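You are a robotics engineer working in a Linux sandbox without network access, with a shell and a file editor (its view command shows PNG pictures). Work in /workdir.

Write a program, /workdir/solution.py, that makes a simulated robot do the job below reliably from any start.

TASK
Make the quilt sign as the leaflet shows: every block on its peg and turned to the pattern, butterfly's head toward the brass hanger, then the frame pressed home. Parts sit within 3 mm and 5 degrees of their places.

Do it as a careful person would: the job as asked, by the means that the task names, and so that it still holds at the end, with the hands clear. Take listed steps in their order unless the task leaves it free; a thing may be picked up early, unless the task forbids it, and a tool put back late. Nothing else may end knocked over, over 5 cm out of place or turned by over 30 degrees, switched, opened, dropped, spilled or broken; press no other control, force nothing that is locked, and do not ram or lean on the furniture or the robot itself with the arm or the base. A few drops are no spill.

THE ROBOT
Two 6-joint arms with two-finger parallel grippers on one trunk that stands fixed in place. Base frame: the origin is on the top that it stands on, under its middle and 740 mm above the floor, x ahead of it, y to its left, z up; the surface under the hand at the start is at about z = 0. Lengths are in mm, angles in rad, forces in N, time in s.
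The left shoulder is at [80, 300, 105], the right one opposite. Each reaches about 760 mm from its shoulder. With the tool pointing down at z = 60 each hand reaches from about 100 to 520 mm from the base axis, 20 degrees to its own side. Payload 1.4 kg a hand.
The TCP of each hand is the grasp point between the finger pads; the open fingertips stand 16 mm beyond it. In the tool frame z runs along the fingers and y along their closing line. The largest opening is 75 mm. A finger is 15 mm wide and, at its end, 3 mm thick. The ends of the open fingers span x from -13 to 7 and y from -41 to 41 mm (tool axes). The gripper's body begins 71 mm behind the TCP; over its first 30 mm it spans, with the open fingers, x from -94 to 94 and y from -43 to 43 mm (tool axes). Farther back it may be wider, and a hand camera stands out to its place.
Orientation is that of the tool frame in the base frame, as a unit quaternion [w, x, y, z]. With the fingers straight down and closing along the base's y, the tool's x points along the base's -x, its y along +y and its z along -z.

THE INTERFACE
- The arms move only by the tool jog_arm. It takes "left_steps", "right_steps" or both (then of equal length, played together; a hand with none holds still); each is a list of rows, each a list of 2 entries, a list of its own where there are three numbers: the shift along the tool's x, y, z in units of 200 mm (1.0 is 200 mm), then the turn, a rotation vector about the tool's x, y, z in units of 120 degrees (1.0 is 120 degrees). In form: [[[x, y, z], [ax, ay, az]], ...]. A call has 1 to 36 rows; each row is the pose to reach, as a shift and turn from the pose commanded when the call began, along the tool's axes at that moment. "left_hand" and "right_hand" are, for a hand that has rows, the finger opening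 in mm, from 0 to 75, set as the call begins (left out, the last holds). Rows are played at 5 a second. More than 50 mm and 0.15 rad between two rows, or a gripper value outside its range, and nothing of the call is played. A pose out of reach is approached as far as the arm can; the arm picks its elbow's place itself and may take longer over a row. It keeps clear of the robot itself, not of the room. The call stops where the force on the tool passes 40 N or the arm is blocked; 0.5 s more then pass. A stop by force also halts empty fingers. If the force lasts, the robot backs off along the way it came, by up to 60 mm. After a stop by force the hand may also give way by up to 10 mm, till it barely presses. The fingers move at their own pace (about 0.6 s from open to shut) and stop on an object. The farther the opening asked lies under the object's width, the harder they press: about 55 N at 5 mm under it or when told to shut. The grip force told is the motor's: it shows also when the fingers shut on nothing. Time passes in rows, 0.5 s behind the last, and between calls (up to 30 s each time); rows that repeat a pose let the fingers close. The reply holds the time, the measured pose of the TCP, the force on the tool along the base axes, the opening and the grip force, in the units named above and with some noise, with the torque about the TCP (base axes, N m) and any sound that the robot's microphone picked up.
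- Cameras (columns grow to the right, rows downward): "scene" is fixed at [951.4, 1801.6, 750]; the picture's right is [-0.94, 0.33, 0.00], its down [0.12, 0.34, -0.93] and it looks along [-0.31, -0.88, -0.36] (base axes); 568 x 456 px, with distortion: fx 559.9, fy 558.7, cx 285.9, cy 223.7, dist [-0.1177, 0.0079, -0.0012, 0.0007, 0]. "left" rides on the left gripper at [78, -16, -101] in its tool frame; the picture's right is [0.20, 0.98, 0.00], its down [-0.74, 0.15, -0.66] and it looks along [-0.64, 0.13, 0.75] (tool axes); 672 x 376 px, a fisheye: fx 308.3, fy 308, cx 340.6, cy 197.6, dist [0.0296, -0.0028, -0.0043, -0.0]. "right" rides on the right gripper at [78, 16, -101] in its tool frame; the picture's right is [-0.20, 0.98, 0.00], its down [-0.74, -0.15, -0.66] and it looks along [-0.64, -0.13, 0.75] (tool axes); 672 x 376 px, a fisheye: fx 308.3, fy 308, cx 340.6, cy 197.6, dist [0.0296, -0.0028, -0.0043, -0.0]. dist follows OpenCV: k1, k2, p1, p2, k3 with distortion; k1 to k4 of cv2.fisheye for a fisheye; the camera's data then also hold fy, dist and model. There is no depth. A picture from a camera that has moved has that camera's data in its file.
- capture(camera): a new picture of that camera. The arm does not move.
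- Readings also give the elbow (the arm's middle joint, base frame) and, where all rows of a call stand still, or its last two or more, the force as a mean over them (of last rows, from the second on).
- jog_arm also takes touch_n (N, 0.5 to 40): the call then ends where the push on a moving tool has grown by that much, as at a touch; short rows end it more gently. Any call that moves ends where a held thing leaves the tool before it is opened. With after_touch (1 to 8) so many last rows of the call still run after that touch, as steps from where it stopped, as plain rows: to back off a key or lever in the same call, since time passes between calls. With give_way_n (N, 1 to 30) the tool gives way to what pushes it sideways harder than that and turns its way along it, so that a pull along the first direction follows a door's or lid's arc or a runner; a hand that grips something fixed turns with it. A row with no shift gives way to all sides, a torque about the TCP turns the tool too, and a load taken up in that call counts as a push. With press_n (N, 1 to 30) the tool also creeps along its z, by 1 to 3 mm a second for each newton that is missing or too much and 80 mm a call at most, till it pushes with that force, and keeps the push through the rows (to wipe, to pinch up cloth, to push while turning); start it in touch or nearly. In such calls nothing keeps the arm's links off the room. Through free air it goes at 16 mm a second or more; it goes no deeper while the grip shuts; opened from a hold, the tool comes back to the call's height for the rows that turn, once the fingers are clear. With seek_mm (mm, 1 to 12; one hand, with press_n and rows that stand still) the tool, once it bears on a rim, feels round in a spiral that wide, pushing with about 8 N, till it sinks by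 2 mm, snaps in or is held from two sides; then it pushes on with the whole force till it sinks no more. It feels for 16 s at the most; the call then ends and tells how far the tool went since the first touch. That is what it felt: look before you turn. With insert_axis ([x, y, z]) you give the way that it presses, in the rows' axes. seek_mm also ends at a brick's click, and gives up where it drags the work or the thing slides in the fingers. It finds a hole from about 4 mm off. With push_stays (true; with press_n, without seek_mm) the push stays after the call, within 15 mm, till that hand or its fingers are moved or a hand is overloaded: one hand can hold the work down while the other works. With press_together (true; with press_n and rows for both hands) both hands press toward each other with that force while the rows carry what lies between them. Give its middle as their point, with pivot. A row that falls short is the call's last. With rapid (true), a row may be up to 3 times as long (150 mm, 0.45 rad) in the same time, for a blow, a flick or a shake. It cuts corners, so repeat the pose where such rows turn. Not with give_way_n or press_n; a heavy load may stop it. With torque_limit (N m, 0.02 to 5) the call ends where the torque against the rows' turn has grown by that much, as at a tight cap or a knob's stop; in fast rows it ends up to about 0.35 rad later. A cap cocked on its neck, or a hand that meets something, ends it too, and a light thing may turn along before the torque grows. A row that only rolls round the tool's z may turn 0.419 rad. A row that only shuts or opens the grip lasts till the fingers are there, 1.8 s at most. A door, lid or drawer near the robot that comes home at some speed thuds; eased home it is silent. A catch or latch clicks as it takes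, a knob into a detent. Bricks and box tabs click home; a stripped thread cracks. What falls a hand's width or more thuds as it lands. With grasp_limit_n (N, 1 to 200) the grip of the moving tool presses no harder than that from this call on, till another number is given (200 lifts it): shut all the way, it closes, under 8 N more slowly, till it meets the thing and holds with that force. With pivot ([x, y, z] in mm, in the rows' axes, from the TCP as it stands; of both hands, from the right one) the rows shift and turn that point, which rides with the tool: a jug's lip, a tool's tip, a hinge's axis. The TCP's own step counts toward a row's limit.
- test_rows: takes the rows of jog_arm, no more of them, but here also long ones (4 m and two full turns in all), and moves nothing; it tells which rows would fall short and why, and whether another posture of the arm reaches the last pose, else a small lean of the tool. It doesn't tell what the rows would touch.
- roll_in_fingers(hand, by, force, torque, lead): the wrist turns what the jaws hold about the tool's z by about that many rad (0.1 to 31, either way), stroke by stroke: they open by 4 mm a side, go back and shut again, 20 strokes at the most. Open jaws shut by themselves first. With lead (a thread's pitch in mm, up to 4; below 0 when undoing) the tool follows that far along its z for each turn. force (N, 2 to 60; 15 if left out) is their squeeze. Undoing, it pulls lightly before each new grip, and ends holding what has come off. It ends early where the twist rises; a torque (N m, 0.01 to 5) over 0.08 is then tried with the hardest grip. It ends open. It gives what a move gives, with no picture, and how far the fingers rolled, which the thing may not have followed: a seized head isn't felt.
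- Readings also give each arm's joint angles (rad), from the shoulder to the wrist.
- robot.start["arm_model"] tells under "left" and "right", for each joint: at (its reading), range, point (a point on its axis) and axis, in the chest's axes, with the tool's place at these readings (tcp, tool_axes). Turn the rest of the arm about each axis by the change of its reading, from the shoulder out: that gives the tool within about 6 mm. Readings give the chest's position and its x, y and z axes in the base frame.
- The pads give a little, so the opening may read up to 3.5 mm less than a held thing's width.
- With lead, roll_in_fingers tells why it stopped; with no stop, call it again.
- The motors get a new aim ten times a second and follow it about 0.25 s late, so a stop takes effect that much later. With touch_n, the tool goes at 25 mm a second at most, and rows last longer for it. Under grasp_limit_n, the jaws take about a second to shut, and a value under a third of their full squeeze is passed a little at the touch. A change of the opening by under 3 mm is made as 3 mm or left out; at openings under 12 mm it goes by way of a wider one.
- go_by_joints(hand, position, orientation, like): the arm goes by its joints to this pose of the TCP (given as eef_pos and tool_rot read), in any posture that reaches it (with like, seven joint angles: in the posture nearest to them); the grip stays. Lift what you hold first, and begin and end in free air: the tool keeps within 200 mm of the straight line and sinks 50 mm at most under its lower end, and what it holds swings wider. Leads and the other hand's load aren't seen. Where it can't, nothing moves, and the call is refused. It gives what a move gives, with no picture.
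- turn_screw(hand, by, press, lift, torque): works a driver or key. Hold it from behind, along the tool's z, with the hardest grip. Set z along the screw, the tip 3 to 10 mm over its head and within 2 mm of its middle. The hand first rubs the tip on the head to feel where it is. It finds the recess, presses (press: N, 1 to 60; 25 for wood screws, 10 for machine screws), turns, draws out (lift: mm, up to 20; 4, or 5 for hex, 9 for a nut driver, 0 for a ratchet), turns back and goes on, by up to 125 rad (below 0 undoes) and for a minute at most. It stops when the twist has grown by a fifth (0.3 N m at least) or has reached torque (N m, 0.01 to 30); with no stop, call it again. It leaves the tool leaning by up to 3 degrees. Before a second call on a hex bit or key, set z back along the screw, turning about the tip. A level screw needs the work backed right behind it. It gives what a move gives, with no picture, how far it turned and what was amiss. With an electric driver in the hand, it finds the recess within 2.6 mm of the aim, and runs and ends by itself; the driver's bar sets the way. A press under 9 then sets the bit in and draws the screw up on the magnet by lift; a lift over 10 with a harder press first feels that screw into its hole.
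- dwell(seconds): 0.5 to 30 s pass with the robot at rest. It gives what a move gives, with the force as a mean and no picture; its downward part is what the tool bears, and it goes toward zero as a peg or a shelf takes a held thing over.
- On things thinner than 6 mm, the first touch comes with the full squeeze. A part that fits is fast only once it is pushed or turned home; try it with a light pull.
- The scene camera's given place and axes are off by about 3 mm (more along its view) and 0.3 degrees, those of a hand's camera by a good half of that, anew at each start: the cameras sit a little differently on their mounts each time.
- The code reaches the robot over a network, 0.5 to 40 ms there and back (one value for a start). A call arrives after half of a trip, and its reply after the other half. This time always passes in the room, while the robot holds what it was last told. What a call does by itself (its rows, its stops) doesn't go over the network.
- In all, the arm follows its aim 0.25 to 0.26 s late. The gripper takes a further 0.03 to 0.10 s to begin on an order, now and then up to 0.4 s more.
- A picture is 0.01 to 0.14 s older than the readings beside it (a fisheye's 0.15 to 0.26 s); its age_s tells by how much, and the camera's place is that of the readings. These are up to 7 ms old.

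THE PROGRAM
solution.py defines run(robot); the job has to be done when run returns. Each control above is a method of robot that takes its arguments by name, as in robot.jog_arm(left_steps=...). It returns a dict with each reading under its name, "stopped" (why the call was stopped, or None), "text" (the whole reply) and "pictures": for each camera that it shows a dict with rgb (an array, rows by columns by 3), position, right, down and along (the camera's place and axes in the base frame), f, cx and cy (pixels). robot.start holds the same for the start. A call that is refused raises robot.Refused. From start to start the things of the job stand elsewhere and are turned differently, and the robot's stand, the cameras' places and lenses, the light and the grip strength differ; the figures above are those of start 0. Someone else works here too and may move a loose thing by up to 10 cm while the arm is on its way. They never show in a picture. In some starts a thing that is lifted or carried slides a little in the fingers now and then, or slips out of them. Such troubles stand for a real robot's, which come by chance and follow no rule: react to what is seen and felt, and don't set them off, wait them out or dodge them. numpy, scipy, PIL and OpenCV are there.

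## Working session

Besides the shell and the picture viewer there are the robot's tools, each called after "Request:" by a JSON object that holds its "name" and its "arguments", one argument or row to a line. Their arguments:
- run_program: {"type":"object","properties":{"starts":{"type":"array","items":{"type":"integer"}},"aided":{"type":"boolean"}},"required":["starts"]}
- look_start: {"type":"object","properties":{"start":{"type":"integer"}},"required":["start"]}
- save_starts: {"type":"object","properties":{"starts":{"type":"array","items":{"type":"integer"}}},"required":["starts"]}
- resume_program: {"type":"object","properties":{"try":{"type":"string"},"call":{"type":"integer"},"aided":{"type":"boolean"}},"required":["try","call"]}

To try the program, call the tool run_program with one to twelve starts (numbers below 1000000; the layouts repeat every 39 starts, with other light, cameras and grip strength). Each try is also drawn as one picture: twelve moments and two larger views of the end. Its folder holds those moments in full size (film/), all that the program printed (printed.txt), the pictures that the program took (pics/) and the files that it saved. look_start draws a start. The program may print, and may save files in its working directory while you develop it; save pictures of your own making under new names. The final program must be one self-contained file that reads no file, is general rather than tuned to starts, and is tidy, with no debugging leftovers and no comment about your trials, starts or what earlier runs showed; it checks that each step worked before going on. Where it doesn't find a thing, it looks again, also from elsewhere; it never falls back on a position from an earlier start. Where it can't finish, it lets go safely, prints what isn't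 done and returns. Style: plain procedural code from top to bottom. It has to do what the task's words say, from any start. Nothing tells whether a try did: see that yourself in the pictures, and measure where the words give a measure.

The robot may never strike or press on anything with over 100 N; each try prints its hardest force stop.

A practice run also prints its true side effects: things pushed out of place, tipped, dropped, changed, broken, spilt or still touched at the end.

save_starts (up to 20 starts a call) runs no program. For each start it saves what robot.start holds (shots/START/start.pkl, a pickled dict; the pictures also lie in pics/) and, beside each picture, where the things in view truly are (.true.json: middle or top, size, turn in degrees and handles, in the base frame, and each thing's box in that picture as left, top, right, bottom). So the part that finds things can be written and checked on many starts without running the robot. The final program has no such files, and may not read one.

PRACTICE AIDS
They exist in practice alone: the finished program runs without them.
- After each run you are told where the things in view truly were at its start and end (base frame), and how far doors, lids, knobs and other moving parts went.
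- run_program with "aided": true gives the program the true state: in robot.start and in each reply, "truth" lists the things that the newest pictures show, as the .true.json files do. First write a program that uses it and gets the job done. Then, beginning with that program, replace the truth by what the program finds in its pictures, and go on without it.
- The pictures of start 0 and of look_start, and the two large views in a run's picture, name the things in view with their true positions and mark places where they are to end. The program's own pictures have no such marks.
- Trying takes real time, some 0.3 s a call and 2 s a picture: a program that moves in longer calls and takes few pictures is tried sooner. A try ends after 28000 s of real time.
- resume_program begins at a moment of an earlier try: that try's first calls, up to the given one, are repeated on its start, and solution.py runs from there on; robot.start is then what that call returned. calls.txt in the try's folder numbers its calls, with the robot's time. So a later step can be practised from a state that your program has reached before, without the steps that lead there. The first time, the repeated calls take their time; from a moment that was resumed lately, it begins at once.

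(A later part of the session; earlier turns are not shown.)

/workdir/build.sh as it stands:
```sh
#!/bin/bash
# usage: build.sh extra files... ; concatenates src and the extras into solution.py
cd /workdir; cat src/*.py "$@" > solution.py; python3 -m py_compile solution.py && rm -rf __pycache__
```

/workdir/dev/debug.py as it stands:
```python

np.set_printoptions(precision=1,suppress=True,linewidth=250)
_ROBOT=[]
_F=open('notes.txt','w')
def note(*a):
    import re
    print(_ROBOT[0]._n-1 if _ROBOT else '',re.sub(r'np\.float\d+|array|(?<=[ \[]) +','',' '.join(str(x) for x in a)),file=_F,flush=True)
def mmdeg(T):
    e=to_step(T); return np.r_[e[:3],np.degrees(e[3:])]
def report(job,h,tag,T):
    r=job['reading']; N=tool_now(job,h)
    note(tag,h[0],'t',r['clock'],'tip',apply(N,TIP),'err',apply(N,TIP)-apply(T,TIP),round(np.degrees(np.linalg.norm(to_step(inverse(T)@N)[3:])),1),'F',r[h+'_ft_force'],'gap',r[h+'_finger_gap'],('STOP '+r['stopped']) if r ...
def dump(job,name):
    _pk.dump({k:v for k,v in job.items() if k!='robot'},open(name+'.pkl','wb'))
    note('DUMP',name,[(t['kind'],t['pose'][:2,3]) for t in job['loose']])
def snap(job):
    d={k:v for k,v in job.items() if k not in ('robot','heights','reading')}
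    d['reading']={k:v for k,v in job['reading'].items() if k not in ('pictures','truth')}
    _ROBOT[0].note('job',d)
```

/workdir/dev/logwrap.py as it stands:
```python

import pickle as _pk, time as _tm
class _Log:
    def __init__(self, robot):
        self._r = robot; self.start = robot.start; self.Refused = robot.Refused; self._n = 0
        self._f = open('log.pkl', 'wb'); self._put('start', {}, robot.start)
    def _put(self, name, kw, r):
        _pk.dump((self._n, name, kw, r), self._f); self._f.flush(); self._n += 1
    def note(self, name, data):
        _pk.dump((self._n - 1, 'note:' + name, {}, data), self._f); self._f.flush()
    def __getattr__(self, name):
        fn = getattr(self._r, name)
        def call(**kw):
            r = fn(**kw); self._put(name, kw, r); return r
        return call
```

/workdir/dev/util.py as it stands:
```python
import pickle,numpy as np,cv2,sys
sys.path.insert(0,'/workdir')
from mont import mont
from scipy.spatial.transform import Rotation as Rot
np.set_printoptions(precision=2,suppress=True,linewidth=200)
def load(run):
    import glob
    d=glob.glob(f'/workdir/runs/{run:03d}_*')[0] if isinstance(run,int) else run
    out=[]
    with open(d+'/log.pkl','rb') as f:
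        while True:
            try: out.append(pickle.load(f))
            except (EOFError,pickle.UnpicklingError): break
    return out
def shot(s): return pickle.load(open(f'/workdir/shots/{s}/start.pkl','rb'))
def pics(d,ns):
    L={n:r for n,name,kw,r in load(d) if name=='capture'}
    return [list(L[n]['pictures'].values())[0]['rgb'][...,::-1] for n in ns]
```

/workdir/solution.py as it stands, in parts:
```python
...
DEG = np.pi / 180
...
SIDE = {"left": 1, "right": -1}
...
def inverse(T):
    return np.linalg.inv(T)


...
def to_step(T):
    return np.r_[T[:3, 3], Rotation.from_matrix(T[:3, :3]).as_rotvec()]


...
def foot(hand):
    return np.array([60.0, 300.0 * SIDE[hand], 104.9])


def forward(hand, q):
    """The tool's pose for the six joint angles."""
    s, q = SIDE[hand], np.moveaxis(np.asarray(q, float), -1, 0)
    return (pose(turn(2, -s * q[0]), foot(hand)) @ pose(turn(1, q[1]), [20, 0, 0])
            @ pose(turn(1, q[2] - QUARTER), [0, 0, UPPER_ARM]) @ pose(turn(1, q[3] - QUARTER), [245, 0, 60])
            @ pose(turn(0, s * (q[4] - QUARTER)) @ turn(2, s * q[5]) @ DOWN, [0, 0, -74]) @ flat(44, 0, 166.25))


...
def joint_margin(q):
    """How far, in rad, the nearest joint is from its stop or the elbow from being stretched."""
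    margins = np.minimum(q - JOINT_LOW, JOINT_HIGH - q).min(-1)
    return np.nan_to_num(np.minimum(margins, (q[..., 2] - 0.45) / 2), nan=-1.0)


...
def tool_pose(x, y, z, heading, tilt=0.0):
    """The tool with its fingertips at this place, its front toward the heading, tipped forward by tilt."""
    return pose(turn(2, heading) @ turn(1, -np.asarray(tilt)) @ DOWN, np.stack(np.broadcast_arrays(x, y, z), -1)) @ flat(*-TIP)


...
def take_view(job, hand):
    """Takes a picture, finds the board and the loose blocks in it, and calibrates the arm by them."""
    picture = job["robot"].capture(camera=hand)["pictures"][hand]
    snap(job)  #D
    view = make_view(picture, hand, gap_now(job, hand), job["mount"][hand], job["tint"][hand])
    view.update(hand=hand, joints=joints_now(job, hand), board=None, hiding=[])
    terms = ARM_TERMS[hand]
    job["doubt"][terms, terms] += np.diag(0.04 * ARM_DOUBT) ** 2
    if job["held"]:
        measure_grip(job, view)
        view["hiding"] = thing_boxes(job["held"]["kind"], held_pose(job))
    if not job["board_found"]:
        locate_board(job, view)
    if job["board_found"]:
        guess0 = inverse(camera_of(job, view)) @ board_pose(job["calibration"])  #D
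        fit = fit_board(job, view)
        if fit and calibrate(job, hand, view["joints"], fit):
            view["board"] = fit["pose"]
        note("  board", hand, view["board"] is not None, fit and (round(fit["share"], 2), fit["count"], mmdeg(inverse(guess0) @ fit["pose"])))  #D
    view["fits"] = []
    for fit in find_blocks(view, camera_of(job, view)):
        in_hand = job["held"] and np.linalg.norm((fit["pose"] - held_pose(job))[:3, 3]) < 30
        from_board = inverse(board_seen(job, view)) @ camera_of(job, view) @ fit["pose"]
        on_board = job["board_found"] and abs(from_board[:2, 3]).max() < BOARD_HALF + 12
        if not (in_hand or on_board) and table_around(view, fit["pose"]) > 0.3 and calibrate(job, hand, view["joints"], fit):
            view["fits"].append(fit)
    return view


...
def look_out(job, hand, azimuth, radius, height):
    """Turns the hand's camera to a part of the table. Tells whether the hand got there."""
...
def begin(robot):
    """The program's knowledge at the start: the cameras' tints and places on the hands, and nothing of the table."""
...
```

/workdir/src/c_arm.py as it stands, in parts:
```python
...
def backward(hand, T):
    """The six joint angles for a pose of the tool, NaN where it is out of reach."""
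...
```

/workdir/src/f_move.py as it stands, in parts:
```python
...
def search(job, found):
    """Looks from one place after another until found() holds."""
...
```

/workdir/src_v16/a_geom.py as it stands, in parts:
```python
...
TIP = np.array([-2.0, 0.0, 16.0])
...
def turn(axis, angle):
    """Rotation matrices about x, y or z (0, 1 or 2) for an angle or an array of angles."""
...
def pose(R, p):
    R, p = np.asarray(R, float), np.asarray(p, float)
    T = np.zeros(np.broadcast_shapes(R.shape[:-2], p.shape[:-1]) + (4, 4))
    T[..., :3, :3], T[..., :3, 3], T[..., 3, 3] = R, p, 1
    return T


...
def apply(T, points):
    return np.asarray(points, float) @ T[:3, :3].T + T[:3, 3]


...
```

Request:
{"name": "run_program", "arguments": {
  "starts": [0],
  "aided": true
}}

```text
start 0: the program ran to its end; ended at 5 s after 112 calls; force stops 0; side effects: none; picture: runs/019_start0/film.png
truly, at the start (base frame, mm): blue quilt block middle [269.0, 356.0, 10.0], turned -164.0 degrees; red quilt block middle [396.0, 350.0, 10.0], turned 106.0 degrees; green quilt block middle [601.0, 285.0, 10.0], turned -148.0 degrees; red quilt block middle [85.0, 94.0, 10.0], turned -2.0 degrees; butterfly block middle [455.0, 459.0, 10.0], turned 55.0 degrees; red quilt block middle [364.0, -226.0, 10.0], turned 65.0 degrees; green quilt block middle [174.0, -35.0, 10.0], turned -100.0 degrees; red quilt block middle [475.0, 305.0, 10.0], turned -60.0 degrees; blue quilt block middle [430.0, 192.0, 10.0], turned 26.0 degrees; quilt sign frame middle [472.0, -86.0, 17.0], turned -142.0 degrees; red enamel paint can middle [304.0, -346.0, 37.0], turned -136.0 degrees; quilt sign board middle [298.0, 127.0, 14.0], turned -135.0 degrees; blue enamel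 paint can middle [223.0, -400.0, 37.0], turned -148.0 degrees; green enamel paint can middle [173.0, -484.0, 37.0], turned -119.0 degrees; daisy spinner leaflet middle [743.0, -319.0, 133.0], turned 45.0 degrees; quilt sign leaflet middle [792.0, 160.0, 133.0], turned -140.0 degrees
truly, at the end (base frame, mm): blue quilt block middle [269.0, 356.0, 10.0], turned -164.0 degrees; red quilt block middle [396.0, 350.0, 10.0], turned 106.0 degrees; green quilt block middle [601.0, 285.0, 10.0], turned -148.0 degrees; red quilt block middle [85.0, 94.0, 10.0], turned -2.0 degrees; butterfly block middle [455.0, 459.0, 10.0], turned 55.0 degrees; red quilt block middle [364.0, -226.0, 10.0], turned 65.0 degrees; green quilt block middle [174.0, -35.0, 10.0], turned -100.0 degrees; red quilt block middle [475.0, 305.0, 10.0], turned -60.0 degrees; blue quilt block middle [430.0, 192.0, 10.0], turned 26.0 degrees; quilt sign frame middle [472.0, -86.0, 17.0], turned -142.0 degrees; red enamel paint can middle [304.0, -346.0, 37.0], turned -136.0 degrees; blue enamel paint can middle [223.0, -400.0, 37.0], turned -148.0 degrees; quilt sign board middle [298.0, 127.0, 14.0], turned -135.0 degrees; green enamel paint can middle [173.0, -484.0, 37.0], turned -119.0 degrees; clay pot middle [297.0, -693.0, 55.0], turned 45.0 degrees; daisy spinner leaflet middle [743.0, -319.0, 133.0], turned 45.0 degrees
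```

```bash
cd /workdir && head -20 runs/019_start0/notes.txt | cut -c1-700; wc -l runs/019_start0/notes.txt
```

```text
2  way cost 700.4
4 travel l t 4.1 tip [289.2 297.8 138.4] err [-0.8 -2.2 -1.6] 0.9 F [2.5, -0.2, 1.1] gap 75.0 
5 {'stopped': None, 'text': "left hand would fall short: row 16, 17, 18, 19, 20, 21, 22, 23, 24, 25, 26, 27, 28, 29, 30, 31, 32 (row 16: the arm would meet the robot's body; short by 7.0 mm and 0.0 rad; no clear posture reaches the last pose from here)", 'left hand would fall short': "row 16, 17, 18, 19, 20, 21, 22, 23, 24, 25, 26, 27, 28, 29, 30, 31, 32 (row 16: the arm would meet the robot's body; short by 7.0 mm and 0.0 rad; no clear posture reaches the last pose from here)"}
5 0 0 0 13 left hand would fall short: row 16, 17, 18, 19, 20, 21, 22, 23, 24, 25, 26, 27, 28, 29, 30, 31, 32 (row 16: the arm would meet the robot's body; short by 7.0 mm and 0.0 rad; no clear posture reaches the last pose from here)
6 0 0 0 70 left hand would fall short: row 24, 25, 26, 27, 28, 29, 30, 31, 32 (row 24: the arm would meet the robot's body; short by 4.0 mm and 0.0 rad; no clear posture reaches the last pose from here; it does with the tool turned by [0.192, 0.192, 0.0] rad about the ba
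7 0 0 -15 13 left hand would fall short: row 23, 24, 25, 26, 27, 28, 29, 30, 31, 32 (row 23: the arm would meet the robot's body; short by 8.0 mm and 0.0 rad; no clear posture reaches the last pose from here; it does with the tool turned by [0.0, 0.524, 0.0] rad about the 
8 0 0 -15 70 left hand would fall short: row 29, 30, 31, 32 (row 29: the arm would meet the robot's body; short by 4.0 mm and 0.0 rad; no clear posture reaches the last pose from here; it does with the tool turned by [0.175, 0.192, -0.052] rad about the base axes)
9 0 0 -30 13 left hand would fall short: row 29, 30, 31, 32 (row 29: the arm would meet the robot's body; short by 3.0 mm and 0.0 rad; no clear posture reaches the last pose from here; it does with the tool turned by [0.0, 0.262, 0.0] rad about the base axes)
10 0 0 -30 70 left hand would fall short: row 1, 2, 3, 4, 5, 6 (row 1: joint 4 at its end (1 is at the shoulder); short by 26.0 mm and 0.192 rad; no clear posture reaches the last pose from here; it does with the tool turned by [0.0, 0.262, 0.0] rad about the base axes)
11 0 0 15 13 left hand would fall short: row 8, 9, 10, 11, 12, 13, 14, 15, 16, 17, 18, 19, 20, 21, 22, 23, 24, 25, 26, 27, 28, 29, 30, 31, 32 (row 8: the arm would meet the robot's body; short by 5.0 mm and 0.0 rad; no clear posture reaches the last pose from here)
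12 0 0 15 70 left hand would fall short: row 14, 15, 16, 17, 18, 19, 20, 21, 22, 23, 24, 25, 26, 27, 28, 29, 30, 31, 32 (row 14: the arm would meet the robot's body; short by 5.0 mm and 0.0 rad; no clear posture reaches the last pose from here; it does with the tool turned
13 0 -30 0 13 left hand would fall short: row 17, 18, 19, 20, 21, 22, 23, 24, 25, 26, 27, 28, 29, 30, 31, 32 (row 17: the arm would meet the robot's body; short by 6.0 mm and 0.0 rad; no clear posture reaches the last pose from here)
14 0 -30 0 70 left hand would fall short: row 26, 27, 28, 29, 30, 31, 32 (row 26: the arm would meet the robot's body; short by 5.0 mm and 0.0 rad; no clear posture reaches the last pose from here)
15 0 -30 -15 13 left hand would fall short: row 22, 23, 24, 25, 26, 27, 28, 29, 30, 31, 32 (row 22: the arm would meet the robot's body; short by 7.0 mm and 0.0 rad; no clear posture reaches the last pose from here; it does with the tool turned by [-0.122, 0.506, 0.087] rad a
16 0 -30 -15 70 left hand would fall short: row 29, 30, 31, 32 (row 29: the arm would meet the robot's body; short by 3.0 mm and 0.0 rad; no clear posture reaches the last pose from here; it does with the tool turned by [-0.436, 0.244, 0.14] rad about the base axes)
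17 0 -30 -30 13 left hand would fall short: row 28, 29, 30, 31, 32 (row 28: the arm would meet the robot's body; short by 4.0 mm and 0.0 rad; no clear posture reaches the last pose from here; it does with the tool turned by [-0.052, 0.244, 0.087] rad about the base axes)
18 0 -30 -30 70 left hand would fall short: row 1, 32 (row 1: joint 4 at its end (1 is at the shoulder); short by 3.0 mm and 0.052 rad; no clear posture reaches the last pose from here; it does with the tool turned by [-0.192, 0.105, 0.14] rad about the base axes)
19 0 -30 15 13 left hand would fall short: row 13, 14, 15, 16, 17, 18, 19, 20, 21, 22, 23, 24, 25, 26, 27, 28, 29, 30, 31, 32 (row 13: the arm would meet the robot's body; short by 6.0 mm and 0.0 rad; no clear posture reaches the last pose from here)
20 0 -30 15 70 left hand would fall short: row 20, 21, 22, 23, 24, 25, 26, 27, 28, 29, 30, 31, 32 (row 20: the arm would meet the robot's body; short by 8.0 mm and 0.0 rad; no clear posture reaches the last pose from here)
21 0 30 0 13 left hand would fall short: row 30, 31, 32 (row 30: the arm would meet the robot's body; short by 3.0 mm and 0.0 rad; no clear posture reaches the last pose from here; it does with the tool turned by [0.07, 0.244, 0.0] rad about the base axes)
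111 runs/019_start0/notes.txt
```

```bash
cd /workdir && cat > dev/t_self.py <<'E'
from lib import *
import re,pickle
P=pickle.load(open('/workdir/runs/019_start0/probe.pkl','rb'))
for hand,az,head,tilt,z,Ts,text in P:
    m=re.search(r'short: row ([\d, ]+) \(row (\d+): ([^;]*)',text)
    if not m: print(az,head,tilt,z,'ok'); continue
    rows=[int(a) for a in m[1].split(',')]
    last=[r for r in rows if all(k in rows for k in range(r,33))]
    k=min(last) if last else None
    q=backward(hand,Ts[k-1]) if k else None
    print(az,head,tilt,z,'first',m[2],m[3][:34],'| tail from r=',k and 235-5*k, q is not None and np.round(q,2))
E
cd dev && python3 t_self.py
```

```text
0 0 0 13 first 16 the arm would meet the robot's bod | tail from r= 155 [-0.   -0.22  2.41  0.95  1.57  0.  ]
0 0 0 70 first 24 the arm would meet the robot's bod | tail from r= 115 [-0.   -0.45  2.33  1.27  1.57  0.  ]
0 0 -15 13 first 23 the arm would meet the robot's bod | tail from r= 120 [-0.   -0.06  2.36  1.1   1.57  0.  ]
0 0 -15 70 first 29 the arm would meet the robot's bod | tail from r= 90 [-0.   -0.27  2.29  1.38  1.57  0.  ]
0 0 -30 13 first 29 the arm would meet the robot's bod | tail from r= 90 [-0.    0.13  2.33  1.2   1.57  0.  ]
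0 0 -30 70 first 1 joint 4 at its end (1 is at the sh | tail from r= None False
0 0 15 13 first 8 the arm would meet the robot's bod | tail from r= 195 [-0.   -0.35  2.49  0.74  1.57  0.  ]
0 0 15 70 first 14 the arm would meet the robot's bod | tail from r= 165 [-0.   -0.53  2.36  1.05  1.57  0.  ]
0 -30 0 13 first 17 the arm would meet the robot's bod | tail from r= 150 [ 0.11 -0.26  2.44  0.96  1.57 -0.41]
0 -30 0 70 first 26 the arm would meet the robot's bod | tail from r= 105 [ 0.15 -0.51  2.36  1.3   1.57 -0.38]
0 -30 -15 13 first 22 the arm would meet the robot's bod | tail from r= 125 [ 0.21 -0.07  2.37  1.09  1.65 -0.3 ]
0 -30 -15 70 first 29 the arm would meet the robot's bod | tail from r= 90 [ 0.26 -0.3   2.31  1.38  1.64 -0.26]
0 -30 -30 13 first 28 the arm would meet the robot's bod | tail from r= 95 [ 0.3   0.12  2.35  1.19  1.68 -0.19]
0 -30 -30 70 first 1 joint 4 at its end (1 is at the sh | tail from r= 75 [ 0.33 -0.08  2.28  1.45  1.67 -0.17]
0 -30 15 13 first 13 the arm would meet the robot's bod | tail from r= 170 [-0.02 -0.45  2.54  0.82  1.44 -0.53]
0 -30 15 70 first 20 the arm would meet the robot's bod | tail from r= 135 [-0.03 -0.65  2.4   1.16  1.44 -0.53]
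0 30 0 13 first 30 the arm would meet the robot's bod | tail from r= 85 [-0.17 -0.57  2.61  1.1   1.57  0.35]
0 30 0 70 first 31 the arm would meet the robot's bod | tail from r= 80 [-0.18 -0.62  2.41  1.36  1.57  0.35]
0 30 -15 13 ok
0 30 -15 70 first 32 the arm would meet the robot's bod | tail from r= 75 [-0.28 -0.36  2.35  1.4   1.51  0.23]
0 30 -30 13 ok
0 30 -30 70 first 1 joint 4 at its end (1 is at the sh | tail from r= None False
0 30 15 13 first 24 the arm would meet the robot's bod | tail from r= 115 [ 0.03 -0.74  2.66  1.    1.71  0.54]
0 30 15 70 first 29 the arm would meet the robot's bod | tail from r= 90 [ 0.04 -0.85  2.46  1.31  1.71  0.55]
0 -60 0 13 first 24 the arm would meet the robot's bod | tail from r= 115 [ 0.26 -0.48  2.57  1.05  1.57 -0.79]
0 -60 0 70 first 26 the arm would meet the robot's bod | tail from r= 105 [ 0.28 -0.56  2.38  1.32  1.57 -0.77]
0 -60 -15 13 first 28 the arm would meet the robot's bod | tail from r= 95 [ 0.5  -0.28  2.53  1.11  1.71 -0.53]
0 -60 -15 70 first 27 the arm would meet the robot's bod | tail from r= 100 [ 0.49 -0.34  2.34  1.37  1.71 -0.55]
0 -60 -30 13 first 28 the arm would meet the robot's bod | tail from r= 95 [ 0.61  0.03  2.44  1.16  1.79 -0.39]
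0 -60 -30 70 first 29 the arm would meet the robot's bod | tail from r= 90 [ 0.62 -0.11  2.31  1.43  1.78 -0.37]
0 -60 15 13 first 21 the arm would meet the robot's bod | tail from r= 130 [-0.05 -0.6   2.61  1.01  1.34 -1.08]
0 -60 15 70 first 23 the arm would meet the robot's bod | tail from r= 120 [-0.05 -0.67  2.41  1.28  1.34 -1.08]
0 60 0 13 first 24 the arm would meet the robot's bod | tail from r= 115 [-0.26 -0.48  2.57  1.05  1.57  0.79]
0 60 0 70 first 26 the arm would meet the robot's bod | tail from r= 105 [-0.28 -0.56  2.38  1.32  1.57  0.77]
0 60 -15 13 first 28 the arm would meet the robot's bod | tail from r= 95 [-0.5  -0.28  2.53  1.11  1.44  0.53]
0 60 -15 70 first 27 the arm would meet the robot's bod | tail from r= 100 [-0.49 -0.34  2.34  1.37  1.43  0.55]
0 60 -30 13 ok
0 60 -30 70 first 28 the arm would meet the robot's bod | tail from r= 95 [-0.61 -0.1   2.3   1.43  1.36  0.39]
0 60 15 13 first 21 the arm would meet the robot's bod | tail from r= 130 [ 0.05 -0.6   2.61  1.01  1.8   1.08]
0 60 15 70 first 24 the arm would meet the robot's bod | tail from r= 115 [ 0.05 -0.69  2.41  1.3   1.8   1.08]
0 -90 0 13 first 22 the arm would meet the robot's bod | tail from r= 125 [ 0.32 -0.52  2.59  1.07  1.57 -1.25]
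0 -90 0 70 first 25 the arm would meet the robot's bod | tail from r= 110 [ 0.36 -0.62  2.41  1.36  1.57 -1.21]
0 -90 -15 13 first 23 the arm would meet the robot's bod | tail from r= 120 [ 0.63 -0.35  2.58  1.07  1.78 -0.92]
0 -90 -15 70 first 25 the arm would meet the robot's bod | tail from r= 110 [ 0.67 -0.46  2.4   1.36  1.77 -0.88]
0 -90 -30 13 first 25 the arm would meet the robot's bod | tail from r= 110 [ 0.86 -0.09  2.54  1.11  1.9  -0.64]
0 -90 -30 70 first 25 the arm would meet the robot's bod | tail from r= 110 [ 0.86 -0.22  2.39  1.39  1.9  -0.64]
0 -90 15 13 first 22 the arm would meet the robot's bod | tail from r= 125 [-0.05 -0.56  2.59  1.13  1.31 -1.63]
0 -90 15 70 first 24 the arm would meet the robot's bod | tail from r= 115 [-0.06 -0.63  2.39  1.4   1.31 -1.63]
0 90 0 13 first 22 the arm would meet the robot's bod | tail from r= 125 [-0.32 -0.52  2.59  1.07  1.57  1.25]
0 90 0 70 first 24 the arm would meet the robot's bod | tail from r= 115 [-0.35 -0.6   2.4   1.35  1.57  1.22]
0 90 -15 13 first 23 the arm would meet the robot's bod | tail from r= 120 [-0.63 -0.35  2.58  1.07  1.36  0.92]
0 90 -15 70 first 25 the arm would meet the robot's bod | tail from r= 110 [-0.67 -0.46  2.4   1.36  1.37  0.88]
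0 90 -30 13 first 25 the arm would meet the robot's bod | tail from r= 110 [-0.86 -0.09  2.54  1.11  1.24  0.64]
0 90 -30 70 first 25 the arm would meet the robot's bod | tail from r= 110 [-0.86 -0.22  2.39  1.39  1.24  0.64]
0 90 15 13 first 22 the arm would meet the robot's bod | tail from r= 125 [ 0.05 -0.56  2.59  1.13  1.83  1.63]
0 90 15 70 first 24 the arm would meet the robot's bod | tail from r= 115 [ 0.06 -0.63  2.39  1.4   1.83  1.63]
0 -115 0 13 first 19 the arm would meet the robot's bod | tail from r= 140 [ 0.3  -0.54  2.6   1.08  1.57 -1.71]
0 -115 0 70 first 22 the arm would meet the robot's bod | tail from r= 125 [ 0.34 -0.64  2.41  1.37  1.57 -1.67]
0 -115 -15 13 first 19 the arm would meet the robot's bod | tail from r= 140 [ 0.66 -0.48  2.64  1.04  1.83 -1.34]
0 -115 -15 70 first 21 the arm would meet the robot's bod | tail from r= 130 [ 0.71 -0.58  2.46  1.33  1.82 -1.29]
0 -115 -30 13 first 18 the arm would meet the robot's bod | tail from r= 145 [ 0.9  -0.25  2.64  1.    2.03 -1.04]
0 -115 -30 70 first 20 the arm would meet the robot's bod | tail from r= 135 [ 0.96 -0.39  2.49  1.33  2.02 -0.98]
0 -115 15 13 first 19 the arm would meet the robot's bod | tail from r= 140 [-0.04 -0.43  2.53  1.17  1.34 -2.06]
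0 -115 15 70 first 23 the arm would meet the robot's bod | tail from r= 120 [-0.05 -0.56  2.36  1.46  1.34 -2.07]
0 115 0 13 first 19 the arm would meet the robot's bod | tail from r= 140 [-0.3  -0.54  2.6   1.08  1.57  1.71]
0 115 0 70 first 22 the arm would meet the robot's bod | tail from r= 125 [-0.34 -0.64  2.41  1.37  1.57  1.67]
0 115 -15 13 first 19 the arm would meet the robot's bod | tail from r= 140 [-0.66 -0.48  2.64  1.04  1.32  1.34]
0 115 -15 70 first 20 the arm would meet the robot's bod | tail from r= 135 [-0.68 -0.56  2.45  1.32  1.32  1.32]
0 115 -30 13 first 19 the arm would meet the robot's bod | tail from r= 140 [-0.93 -0.26  2.65  1.01  1.11  1.01]
0 115 -30 70 first 20 the arm would meet the robot's bod | tail from r= 135 [-0.96 -0.39  2.49  1.33  1.12  0.98]
0 115 15 13 first 20 the arm would meet the robot's bod | tail from r= 135 [ 0.04 -0.45  2.54  1.18  1.8   2.06]
0 115 15 70 first 24 the arm would meet the robot's bod | tail from r= 115 [ 0.05 -0.58  2.37  1.47  1.8   2.07]
-45 0 0 13 first 16 the arm would meet the robot's bod | tail from r= 155 [ 0.79 -0.22  2.41  0.95  1.57  0.  ]
-45 0 -15 13 first 23 the arm would meet the robot's bod | tail from r= 120 [ 0.79 -0.06  2.36  1.1   1.57 -0.  ]
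-45 0 -30 13 first 29 the arm would meet the robot's bod | tail from r= 90 [ 0.79  0.13  2.33  1.2   1.57 -0.  ]
-45 0 15 13 first 8 the arm would meet the robot's bod | tail from r= 195 [ 0.79 -0.35  2.49  0.74  1.57 -0.  ]
-45 -30 0 13 first 17 the arm would meet the robot's bod | tail from r= 150 [ 0.9  -0.26  2.44  0.96  1.57 -0.41]
-45 -30 -15 13 first 22 the arm would meet the robot's bod | tail from r= 125 [ 1.   -0.07  2.37  1.09  1.65 -0.3 ]
-45 -30 -30 13 first 26 the arm would meet the robot's bod | tail from r= 105 [ 1.07  0.15  2.31  1.2   1.69 -0.21]
-45 -30 15 13 first 13 the arm would meet the robot's bod | tail from r= 170 [ 0.77 -0.45  2.54  0.82  1.44 -0.53]
-45 30 0 13 first 31 the arm would meet the robot's bod | tail from r= 80 [ 0.61 -0.6   2.62  1.11  1.57  0.35]
-45 30 -15 13 first 32 the arm would meet the robot's bod | tail from r= 75 [ 0.5  -0.27  2.53  1.14  1.51  0.23]
-45 30 -30 13 ok
-45 30 15 13 first 24 the arm would meet the robot's bod | tail from r= 115 [ 0.82 -0.74  2.66  1.    1.71  0.54]
-45 -60 0 13 first 22 the arm would meet the robot's bod | tail from r= 125 [ 1.03 -0.43  2.55  1.03  1.57 -0.8 ]
-45 -60 -15 13 first 22 the arm would meet the robot's bod | tail from r= 125 [ 1.21 -0.17  2.45  1.07  1.72 -0.61]
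-45 -60 -30 13 first 22 the arm would meet the robot's bod | tail from r= 125 [ 1.31  0.11  2.34  1.15  1.82 -0.46]
-45 -60 15 13 first 21 the arm would meet the robot's bod | tail from r= 130 [ 0.74 -0.6   2.61  1.01  1.34 -1.08]
-45 60 0 13 first 24 the arm would meet the robot's bod | tail from r= 115 [ 0.52 -0.48  2.57  1.05  1.57  0.79]
-45 60 -15 13 first 28 the arm would meet the robot's bod | tail from r= 95 [ 0.28 -0.28  2.53  1.11  1.44  0.53]
-45 60 -30 13 ok
-45 60 15 13 first 21 the arm would meet the robot's bod | tail from r= 130 [ 0.83 -0.6   2.61  1.01  1.8   1.08]
-45 -90 0 13 first 19 the arm would meet the robot's bod | tail from r= 140 [ 1.08 -0.45  2.56  1.04  1.57 -1.28]
-45 -90 -15 13 first 18 the arm would meet the robot's bod | tail from r= 145 [ 1.33 -0.26  2.52  1.02  1.79 -1.01]
-45 -90 -30 13 first 18 the arm would meet the robot's bod | tail from r= 145 [ 1.51 -0.01  2.46  1.06  1.96 -0.78]
-45 -90 15 13 first 21 the arm would meet the robot's bod | tail from r= 130 [ 0.73 -0.53  2.58  1.11  1.31 -1.62]
-45 90 0 13 first 22 the arm would meet the robot's bod | tail from r= 125 [ 0.46 -0.52  2.59  1.07  1.57  1.25]
-45 90 -15 13 first 23 the arm would meet the robot's bod | tail from r= 120 [ 0.15 -0.35  2.58  1.07  1.36  0.92]
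-45 90 -30 13 first 25 the arm would meet the robot's bod | tail from r= 110 [-0.07 -0.09  2.54  1.11  1.24  0.64]
-45 90 15 13 first 21 the arm would meet the robot's bod | tail from r= 130 [ 0.84 -0.53  2.58  1.11  1.83  1.62]
-45 -115 0 13 first 19 the arm would meet the robot's bod | tail from r= 140 [ 1.09 -0.54  2.6   1.08  1.57 -1.71]
-45 -115 -15 13 first 10 the arm would meet the robot's bod | tail from r= 185 [ 1.28 -0.31  2.55  0.92  1.83 -1.51]
-45 -115 -30 13 first 10 the arm would meet the robot's bod | tail from r= 185 [ 1.51 -0.16  2.57  0.89  2.07 -1.24]
-45 -115 15 13 first 19 the arm would meet the robot's bod | tail from r= 140 [ 0.74 -0.43  2.53  1.17  1.34 -2.06]
-45 115 0 13 first 19 the arm would meet the robot's bod | tail from r= 140 [ 0.48 -0.54  2.6   1.08  1.57  1.71]
-45 115 -15 13 first 20 the arm would meet the robot's bod | tail from r= 135 [ 0.1  -0.5   2.65  1.05  1.32  1.32]
-45 115 -30 13 first 21 the arm would meet the robot's bod | tail from r= 130 [-0.2  -0.27  2.66  1.04  1.13  0.95]
-45 115 15 13 first 20 the arm would meet the robot's bod | tail from r= 135 [ 0.83 -0.45  2.54  1.18  1.8   2.06]
```

```bash
cd /workdir && cat > dev/x6.py <<'E'

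def run(robot):
    job=begin(robot)
    out=[]
    rng=np.random.default_rng(0)
    def test(hand,Ts):
        steps=[to_step(T) for T in inverse(forward(hand,job['command'][hand]))@np.array(Ts)]
        return robot.test_rows(**{hand+'_steps':[[(s[:3]/200).tolist(),(s[3:]/(120*DEG)).tolist()] for s in steps]})
    for hand,count in (('left',900),('right',400)):
        s=SIDE[hand]
        look_out(job,hand,-20,260,140)
        n=0
        while n<count:
            z=rng.choice([8,13,25,35,50,70,100,140,180]); tilt=rng.choice([0,0,0,-10,-20,-30,10,20,30,40])*DEG
            u=rng.random()
            if u<0.6: centre=foot(hand)[:2]; a=s*rng.uniform(-120,50)*DEG; r0=rng.uniform(70,110); length=rng.choice([105,160])
            elif u<0.9: centre=np.zeros(2); a=s*rng.uniform(-70,110)*DEG; r0=rng.uniform(40,90); length=rng.choice([105,160])
            else: centre=foot(hand)[:2]*[1,-1]; a=s*rng.uniform(10,110)*DEG; r0=rng.uniform(60,110); length=160
            P=centre+np.linspace(r0+length,r0,36)[:,None]*[np.cos(a),np.sin(a)]
            d=P[18]-foot(hand)[:2]; head=np.arctan2(d[1],d[0])+rng.uniform(-115,115)*DEG*rng.choice([1,0.4])
            Ts=tool_pose(P[:,0],P[:,1],z,head,tilt)
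            if joint_margin(backward(hand,Ts[:20])).min()<0.01: continue
            try: r=test(hand,Ts)
            except robot.Refused as e: continue
            n+=1; out.append((hand,Ts,r['text'],u))
    _pk.dump(out,open('probe.pkl','wb'))
E
./build.sh dev/logwrap.py dev/debug.py dev/x6.py; sed -i 's/^    snap(job)  #D/    pass/' solution.py
```

```text
(no output)
```

Request:
{"name": "run_program", "arguments": {
  "starts": [0],
  "aided": true
}}

```text
start 0: the program ran to its end; ended at 10 s after 1302 calls; force stops 0; side effects: none; picture: runs/020_start0/film.png
truly, at the start (base frame, mm): blue quilt block middle [269.0, 356.0, 10.0], turned -164.0 degrees; red quilt block middle [396.0, 350.0, 10.0], turned 106.0 degrees; green quilt block middle [601.0, 285.0, 10.0], turned -148.0 degrees; red quilt block middle [85.0, 94.0, 10.0], turned -2.0 degrees; butterfly block middle [455.0, 459.0, 10.0], turned 55.0 degrees; red quilt block middle [364.0, -226.0, 10.0], turned 65.0 degrees; green quilt block middle [174.0, -35.0, 10.0], turned -100.0 degrees; red quilt block middle [475.0, 305.0, 10.0], turned -60.0 degrees; blue quilt block middle [430.0, 192.0, 10.0], turned 26.0 degrees; quilt sign frame middle [472.0, -86.0, 17.0], turned -142.0 degrees; red enamel paint can middle [304.0, -346.0, 37.0], turned -136.0 degrees; quilt sign board middle [298.0, 127.0, 14.0], turned -135.0 degrees; blue enamel paint can middle [223.0, -400.0, 37.0], turned -148.0 degrees; green enamel paint can middle [173.0, -484.0, 37.0], turned -119.0 degrees; daisy spinner leaflet middle [743.0, -319.0, 133.0], turned 45.0 degrees; quilt sign leaflet middle [792.0, 160.0, 133.0], turned -140.0 degrees
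truly, at the end (base frame, mm): blue quilt block middle [269.0, 356.0, 10.0], turned -164.0 degrees; red quilt block middle [396.0, 350.0, 10.0], turned 106.0 degrees; green quilt block middle [601.0, 285.0, 10.0], turned -148.0 degrees; red quilt block middle [85.0, 94.0, 10.0], turned -2.0 degrees; butterfly block middle [455.0, 459.0, 10.0], turned 55.0 degrees; red quilt block middle [364.0, -226.0, 10.0], turned 65.0 degrees; green quilt block middle [174.0, -35.0, 10.0], turned -100.0 degrees; red quilt block middle [475.0, 305.0, 10.0], turned -60.0 degrees; blue quilt block middle [430.0, 192.0, 10.0], turned 26.0 degrees; quilt sign frame middle [472.0, -86.0, 17.0], turned -142.0 degrees; red enamel paint can middle [304.0, -346.0, 37.0], turned -136.0 degrees; blue enamel paint can middle [223.0, -400.0, 37.0], turned -148.0 degrees; quilt sign board middle [298.0, 127.0, 14.0], turned -135.0 degrees; green enamel paint can middle [173.0, -484.0, 37.0], turned -119.0 degrees; clay pot middle [297.0, -693.0, 55.0], turned 45.0 degrees; daisy spinner leaflet middle [743.0, -319.0, 133.0], turned 45.0 degrees
```

```bash
cd /workdir && cat > dev/t_self.py <<'E'
from lib import *
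import re,pickle,collections
P=pickle.load(open('/workdir/runs/020_start0/probe.pkl','rb'))
C=collections.Counter(); free=[]; hit=[]
M=np.diag([1,-1,1,1.])
for hand,Ts,text,u in P:
    m=re.search(r'short: row ([\d, ]+) \(row (\d+): ([^;]*)',text)
    kind='own' if u<0.6 else 'centre' if u<0.9 else 'other'
    if hand=='right': Ts=M@Ts@M
    if not m: C[kind,'ok']+=1; free+= [(T,hand) for T in Ts[::2]]; continue
    k=int(m[2]); C[kind,m[3][:38],k==1]+=1
    if k==1: continue
    free+=[(T,hand) for T in Ts[:k-1][::-1][::2]]
    if 'meet' in m[3] or 'itself' in m[3]: hit.append((Ts[k-1],hand,m[3],Ts[k-2]))
for k,v in sorted(C.items(),key=str): print(k,v)
pickle.dump((free,hit),open('/workdir/dev/self.pkl','wb'))
print(len(free),len(hit))
E
cd dev && python3 t_self.py; cat lib.py | head -30
```

```text
('centre', "the arm would meet the robot's body", False) 178
('centre', "the arm would meet the robot's body", True) 106
('centre', 'joint 4 at its end (1 is at the should', False) 1
('centre', 'joint 4 at its end (1 is at the should', True) 12
('centre', 'joint 4, 6 at its end (1 is at the sho', False) 1
('centre', 'joint 6 at its end (1 is at the should', False) 2
('centre', 'joint 6 at its end (1 is at the should', True) 6
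('centre', 'ok') 53
('centre', 'the arm would meet the other arm', True) 8
('other', "the arm would meet the robot's body", False) 16
('other', "the arm would meet the robot's body", True) 17
('other', 'joint 4 at its end (1 is at the should', False) 2
('other', 'joint 6 at its end (1 is at the should', True) 4
('other', 'the arm would meet the other arm', False) 14
('own', "the arm can't take that pose from this", True) 1
('own', "the arm would meet the robot's body", False) 550
('own', "the arm would meet the robot's body", True) 148
('own', 'joint 4 at its end (1 is at the should', False) 72
('own', 'joint 4 at its end (1 is at the should', True) 6
('own', 'joint 4, 6 at its end (1 is at the sho', True) 2
('own', 'joint 6 at its end (1 is at the should', False) 1
('own', 'joint 6 at its end (1 is at the should', True) 2
('own', 'ok') 98
13109 758
import glob,sys
from util import *
for _f in sorted(glob.glob('/workdir/src/*.py')): exec(compile(open(_f).read(),_f,'exec'))
def campose(pic):
    return pose(Rotation.from_matrix(np.array([pic['right'],pic['down'],pic['along']]).T).as_matrix(),pic['position'])
def draw(view,items,k=2,mask=True):
    im=cv2.resize(view['image'].astype(np.uint8)[...,::-1],None,fx=k,fy=k,interpolation=cv2.INTER_CUBIC)
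    if mask:
        c,_=cv2.findContours(cv2.resize(view['clear'].astype(np.uint8),None,fx=k,fy=k,interpolation=0),cv2.RETR_LIST,cv2.CHAIN_APPROX_NONE); cv2.drawContours(im,c,-1,(255,128,0),1)
    for it in items:
        T,model=it[:2]; e=model(inverse(T)[:3,3])
        if len(it)>2: e=unhidden(e,inverse(T)[:3,3],[(inverse(T)@B,h) for B,h in it[2]])
        if not len(e): continue
        ins,found,px,n=find_edges(view,moved_edges(T,e),0.6,mask)
        pr=project(view,apply(T,e[:,:3])); ok=found&(np.linalg.norm(pr-px,axis=1)<0.9)
        for p,a,b in zip(pr,ins,ok):
            if a: cv2.circle(im,(int((p[0]+.5)*k),int((p[1]+.5)*k)),1,(0,255,0) if b else (255,0,255),-1)
    return im
note=report=snap=dump=lambda *a:None
def mmdeg(T):
    e=to_step(T); return np.r_[e[:3],np.degrees(e[3:])]
class Fake:
    def __init__(s,r): s.r=r
    def capture(s,camera): return s.r
def jobs(d):
    """call number -> job as it stood when that picture was taken"""
    L=load(d); R={n:r for n,name,kw,r in L if name=='capture'}; out={}
    for n,name,kw,r in L:
        if name=='note:job':
            r['robot']=Fake(R[n]); r['hand']=list(R[n]['pictures'])[0]; r['truth']=R[n].get('truth'); r['heights']=np.zeros(MAP_SHAPE,int); out[n]=r
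```

```bash
cd /workdir/dev && cat > t_self2.py <<'E'
from lib import *
from scipy.optimize import least_squares
free,hit=pickle.load(open('self.pkl','rb'))
F=np.array([f[0] for f in free]); H=np.array([h[0] for h in hit]); H0=np.array([h[3] for h in hit]); other=np.array(['other' in h[2] for h in hit])
qF=backward('left',F); qH=backward('left',H); qH0=backward('left',H0)
ok=np.isfinite(qF).all(1); F,qF=F[ok],qF[ok]
ok=np.isfinite(qH).all(1)&np.isfinite(qH0).all(1); H,qH,H0,qH0,other=H[ok],qH[ok],H0[ok],qH0[ok],other[ok]
# hand spheres x,y,z,r
S0=np.array([[-125,30,-125,15],[-60,15,-125,10],[85,-16-30,-115,25],[85,-16+30,-115,25],[90,-16,-190,25],[-20,55,-82,18],[-20,-55,-82,18],[-65,25,-80,22],[-65,-25,-80,22],[0,40,5,6],[0,-40,5,6],[-44,0,-140,35],[0,0,-210,40]],float)
# capsules
C0=np.array([38,  -10,0,0,-150,0,500,25,  40,45,  38, 100,35,5],float)
def seg(P,a,b):
    d=b-a; t=np.clip(((P-a)*d).sum(-1)/(d*d).sum(-1),0,1); return np.linalg.norm(P-a-t[...,None]*d,axis=-1)
def clear(x,T,q,all=False):
    S=x[:S0.size].reshape(-1,4); c=x[S0.size:]
    P=T[:,None,:3,3]+np.einsum('nij,kj->nki',T[:,:3,:3],S[:,:3])
    sh=pose(turn(2,-q[:,0]),foot('left'))@pose(turn(1,q[:,1]),[20,0,0]); a=sh[:,None,:3,3]; b=a+264*sh[:,None,:3,2]
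    d=[seg(P,np.array([60,300,0.]),np.array([60,300,100.]))-c[0], seg(P,a,b)-c[10], seg(P,c[1:4],c[4:7])-c[7],
       seg(P,np.r_[c[1:3],0],np.r_[c[1:3],c[9]])-c[8], seg(P,np.array([60,-300,0.]),np.array([60,-300,300.]))-c[0]-15,
       np.linalg.norm(np.maximum(abs(P-[60,300,0])-c[[12,11,13]],0),axis=-1)]
    d=np.stack(d,-1)-S[:,3:]
    return d.reshape(len(T),-1) if all else d.min((1,2))
x0=np.r_[S0.ravel(),C0]
if __name__=='__main__':
    Fs,qs=F[::2],qF[::2]
    def res(x):
        return np.r_[np.maximum(clear(x,H,qH),0)*1.5,np.minimum(clear(x,H0,qH0),0),0.5*np.minimum(clear(x,Fs,qs),0),0.05*(x-x0)]
    r=least_squares(res,x0,loss='soft_l1',f_scale=3,max_nfev=60)
    x=r.x; print(x[:S0.size].reshape(-1,4).round(),x[S0.size:].round())
    cH=clear(x,H,qH); cF=clear(x,F,qF)
    print('hit pct',np.percentile(cH,[1,5,25,50,75,90,95,99]),'free',np.percentile(cF,[0.1,0.5,1,2,5]))
    A=clear(x,H,qH,True).argmin(1); import collections; print(sorted(collections.Counter(zip((A//6).tolist(),(A%6).tolist())).items()))
    for i in np.argsort(-cH)[:25]: print(round(cH[i]),A[i]//6,A[i]%6,apply(H[i],TIP).round(),'head',round(np.degrees(np.arctan2(-H[i][1,0],-H[i][0,0]))),'tilt',round(np.degrees(np.arcsin(-H[i][2,0]))),qH[i],other[i])
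    np.save('self_x.npy',x)
E
time python3 t_self2.py
```

```text
[[ -81.   28. -133.   64.]
 [ -60.   15. -125.   10.]
 [  81.  -19. -121.   46.]
 [  63.  -12. -109.   42.]
 [  93.  -30. -207.  -10.]
 [ -15.   45.  -62.   53.]
 [ -17.  -39.  -56.   60.]
 [ -65.   25.  -80.   22.]
 [ -67.  -42.  -75.   59.]
 [   1.   39.   -2.   38.]
 [   2.  -37.    6.   35.]
 [ -44.   -0. -140.   35.]
 [   0.   -0. -210.   40.]] [  24.    6.    0.   86. -170.   16.  493.   -6.   20.   26.   17.   83.   11.   46.]
hit pct [-10.83  -8.34  -4.37  -1.8    0.36   2.28   3.78  13.67] free [-7.42 -4.73 -2.8  -1.15  1.96]
[((0, 2), 7), ((0, 4), 4), ((2, 0), 4), ((2, 1), 222), ((2, 2), 32), ((2, 4), 1), ((2, 5), 10), ((3, 1), 13), ((3, 2), 1), ((5, 1), 115), ((5, 5), 4), ((6, 0), 1), ((6, 1), 61), ((6, 2), 35), ((6, 3), 19), ((6, 4), 5), ((6, 5), 16), ((8, 1), 6), ((8, 2), 43), ((8, 3), 3), ((8, 4), 15), ((9, 1), 24), ((9, 3), 2), ((9, 5), 24), ((10, 1), 15), ((10, 3), 44), ((10, 5), 32)]
26 8 4 [ 213. -234.  140.] head -61 tilt 40 [1.33 0.65 0.97 0.85 1.75 0.21] True
25 6 4 [  55. -133.   13.] head -11 tilt -20 [1.36 0.87 1.07 1.34 1.25 1.16] False
22 8 4 [ 104. -202.    8.] head -110 tilt 40 [ 1.4   0.53  1.69  0.3   1.25 -0.41] False
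20 2 4 [  86. -161.   50.] head 19 tilt 0 [1.42 0.75 1.02 1.37 1.57 1.75] False
18 6 4 [  90. -152.   25.] head 8 tilt 10 [1.48 0.75 1.1  1.3  1.75 1.63] False
17 6 4 [ 137. -152.   13.] head 9 tilt 40 [1.59 0.88 1.01 1.39 2.26 1.79] False
15 6 4 [ 154. -180.   25.] head -7 tilt 20 [1.42 0.88 0.89 1.28 1.91 1.28] True
14 5 1 [164. 404.   8.] head 160 tilt 0 [-1.07 -0.5   2.6   1.04  1.57  1.72] False
13 8 4 [ 133. -192.   35.] head -78 tilt 40 [1.44 0.42 1.74 0.28 1.61 0.05] False
10 8 2 [  6. 129. 100.] head -95 tilt 0 [ 1.83 -0.2   2.04  1.3   1.57  0.18] False
9 0 4 [ 213. -142.   13.] head -172 tilt -30 [ 1.51  0.85  1.19  1.15  2.09 -1.48] True
8 8 2 [101. 106.  35.] head -94 tilt -10 [ 1.44  0.09  2.07  1.15  1.61 -0.2 ] False
8 6 1 [126. 171.  35.] head -168 tilt 0 [ 1.39 -0.51  2.49  1.15  1.57 -1.54] False
8 6 5 [140. 175.  25.] head -161 tilt 0 [ 1.29 -0.47  2.52  1.1   1.57 -1.51] False
7 6 5 [122. 163.  25.] head -161 tilt 10 [ 1.21 -0.45  2.49  1.11  1.4  -1.6 ] False
7 5 1 [165. 385.  35.] head 151 tilt 10 [-0.75 -0.53  2.49  1.24  1.74  1.89] False
6 8 2 [65. 77.  8.] head -125 tilt 10 [ 1.58 -0.12  2.33  0.78  1.47 -0.6 ] False
6 5 1 [196. 352.  25.] head 130 tilt -20 [-1.07 -0.37  2.57  1.07  1.25  1.17] False
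5 9 1 [138. 376. 100.] head 151 tilt 0 [-1.17 -0.67  2.3   1.51  1.57  1.48] False
5 2 1 [204. 238. 100.] head -54 tilt 40 [-0.07 -0.87  2.44  1.15  0.99 -0.89] False
5 5 1 [192. 257.  35.] head 97 tilt 0 [ 0.01 -0.57  2.52  1.19  1.57  1.69] False
5 6 2 [ 60. -87.  25.] head -109 tilt 30 [ 1.52  0.18  2.02  0.45  1.38 -0.34] False
5 9 5 [ 95. 207.  35.] head -22 tilt -20 [ 0.79 -0.16  2.39  1.23  1.44  0.38] False
5 10 5 [103. 177.  50.] head -95 tilt -20 [ 1.42 -0.01  2.2   1.3   1.65 -0.22] False
5 5 1 [152. 195.   8.] head 31 tilt 20 [ 1.02 -0.5   2.59  1.05  1.92  1.55] False
real	2m19.975s
user	2m14.872s
sys	0m11.115s
```

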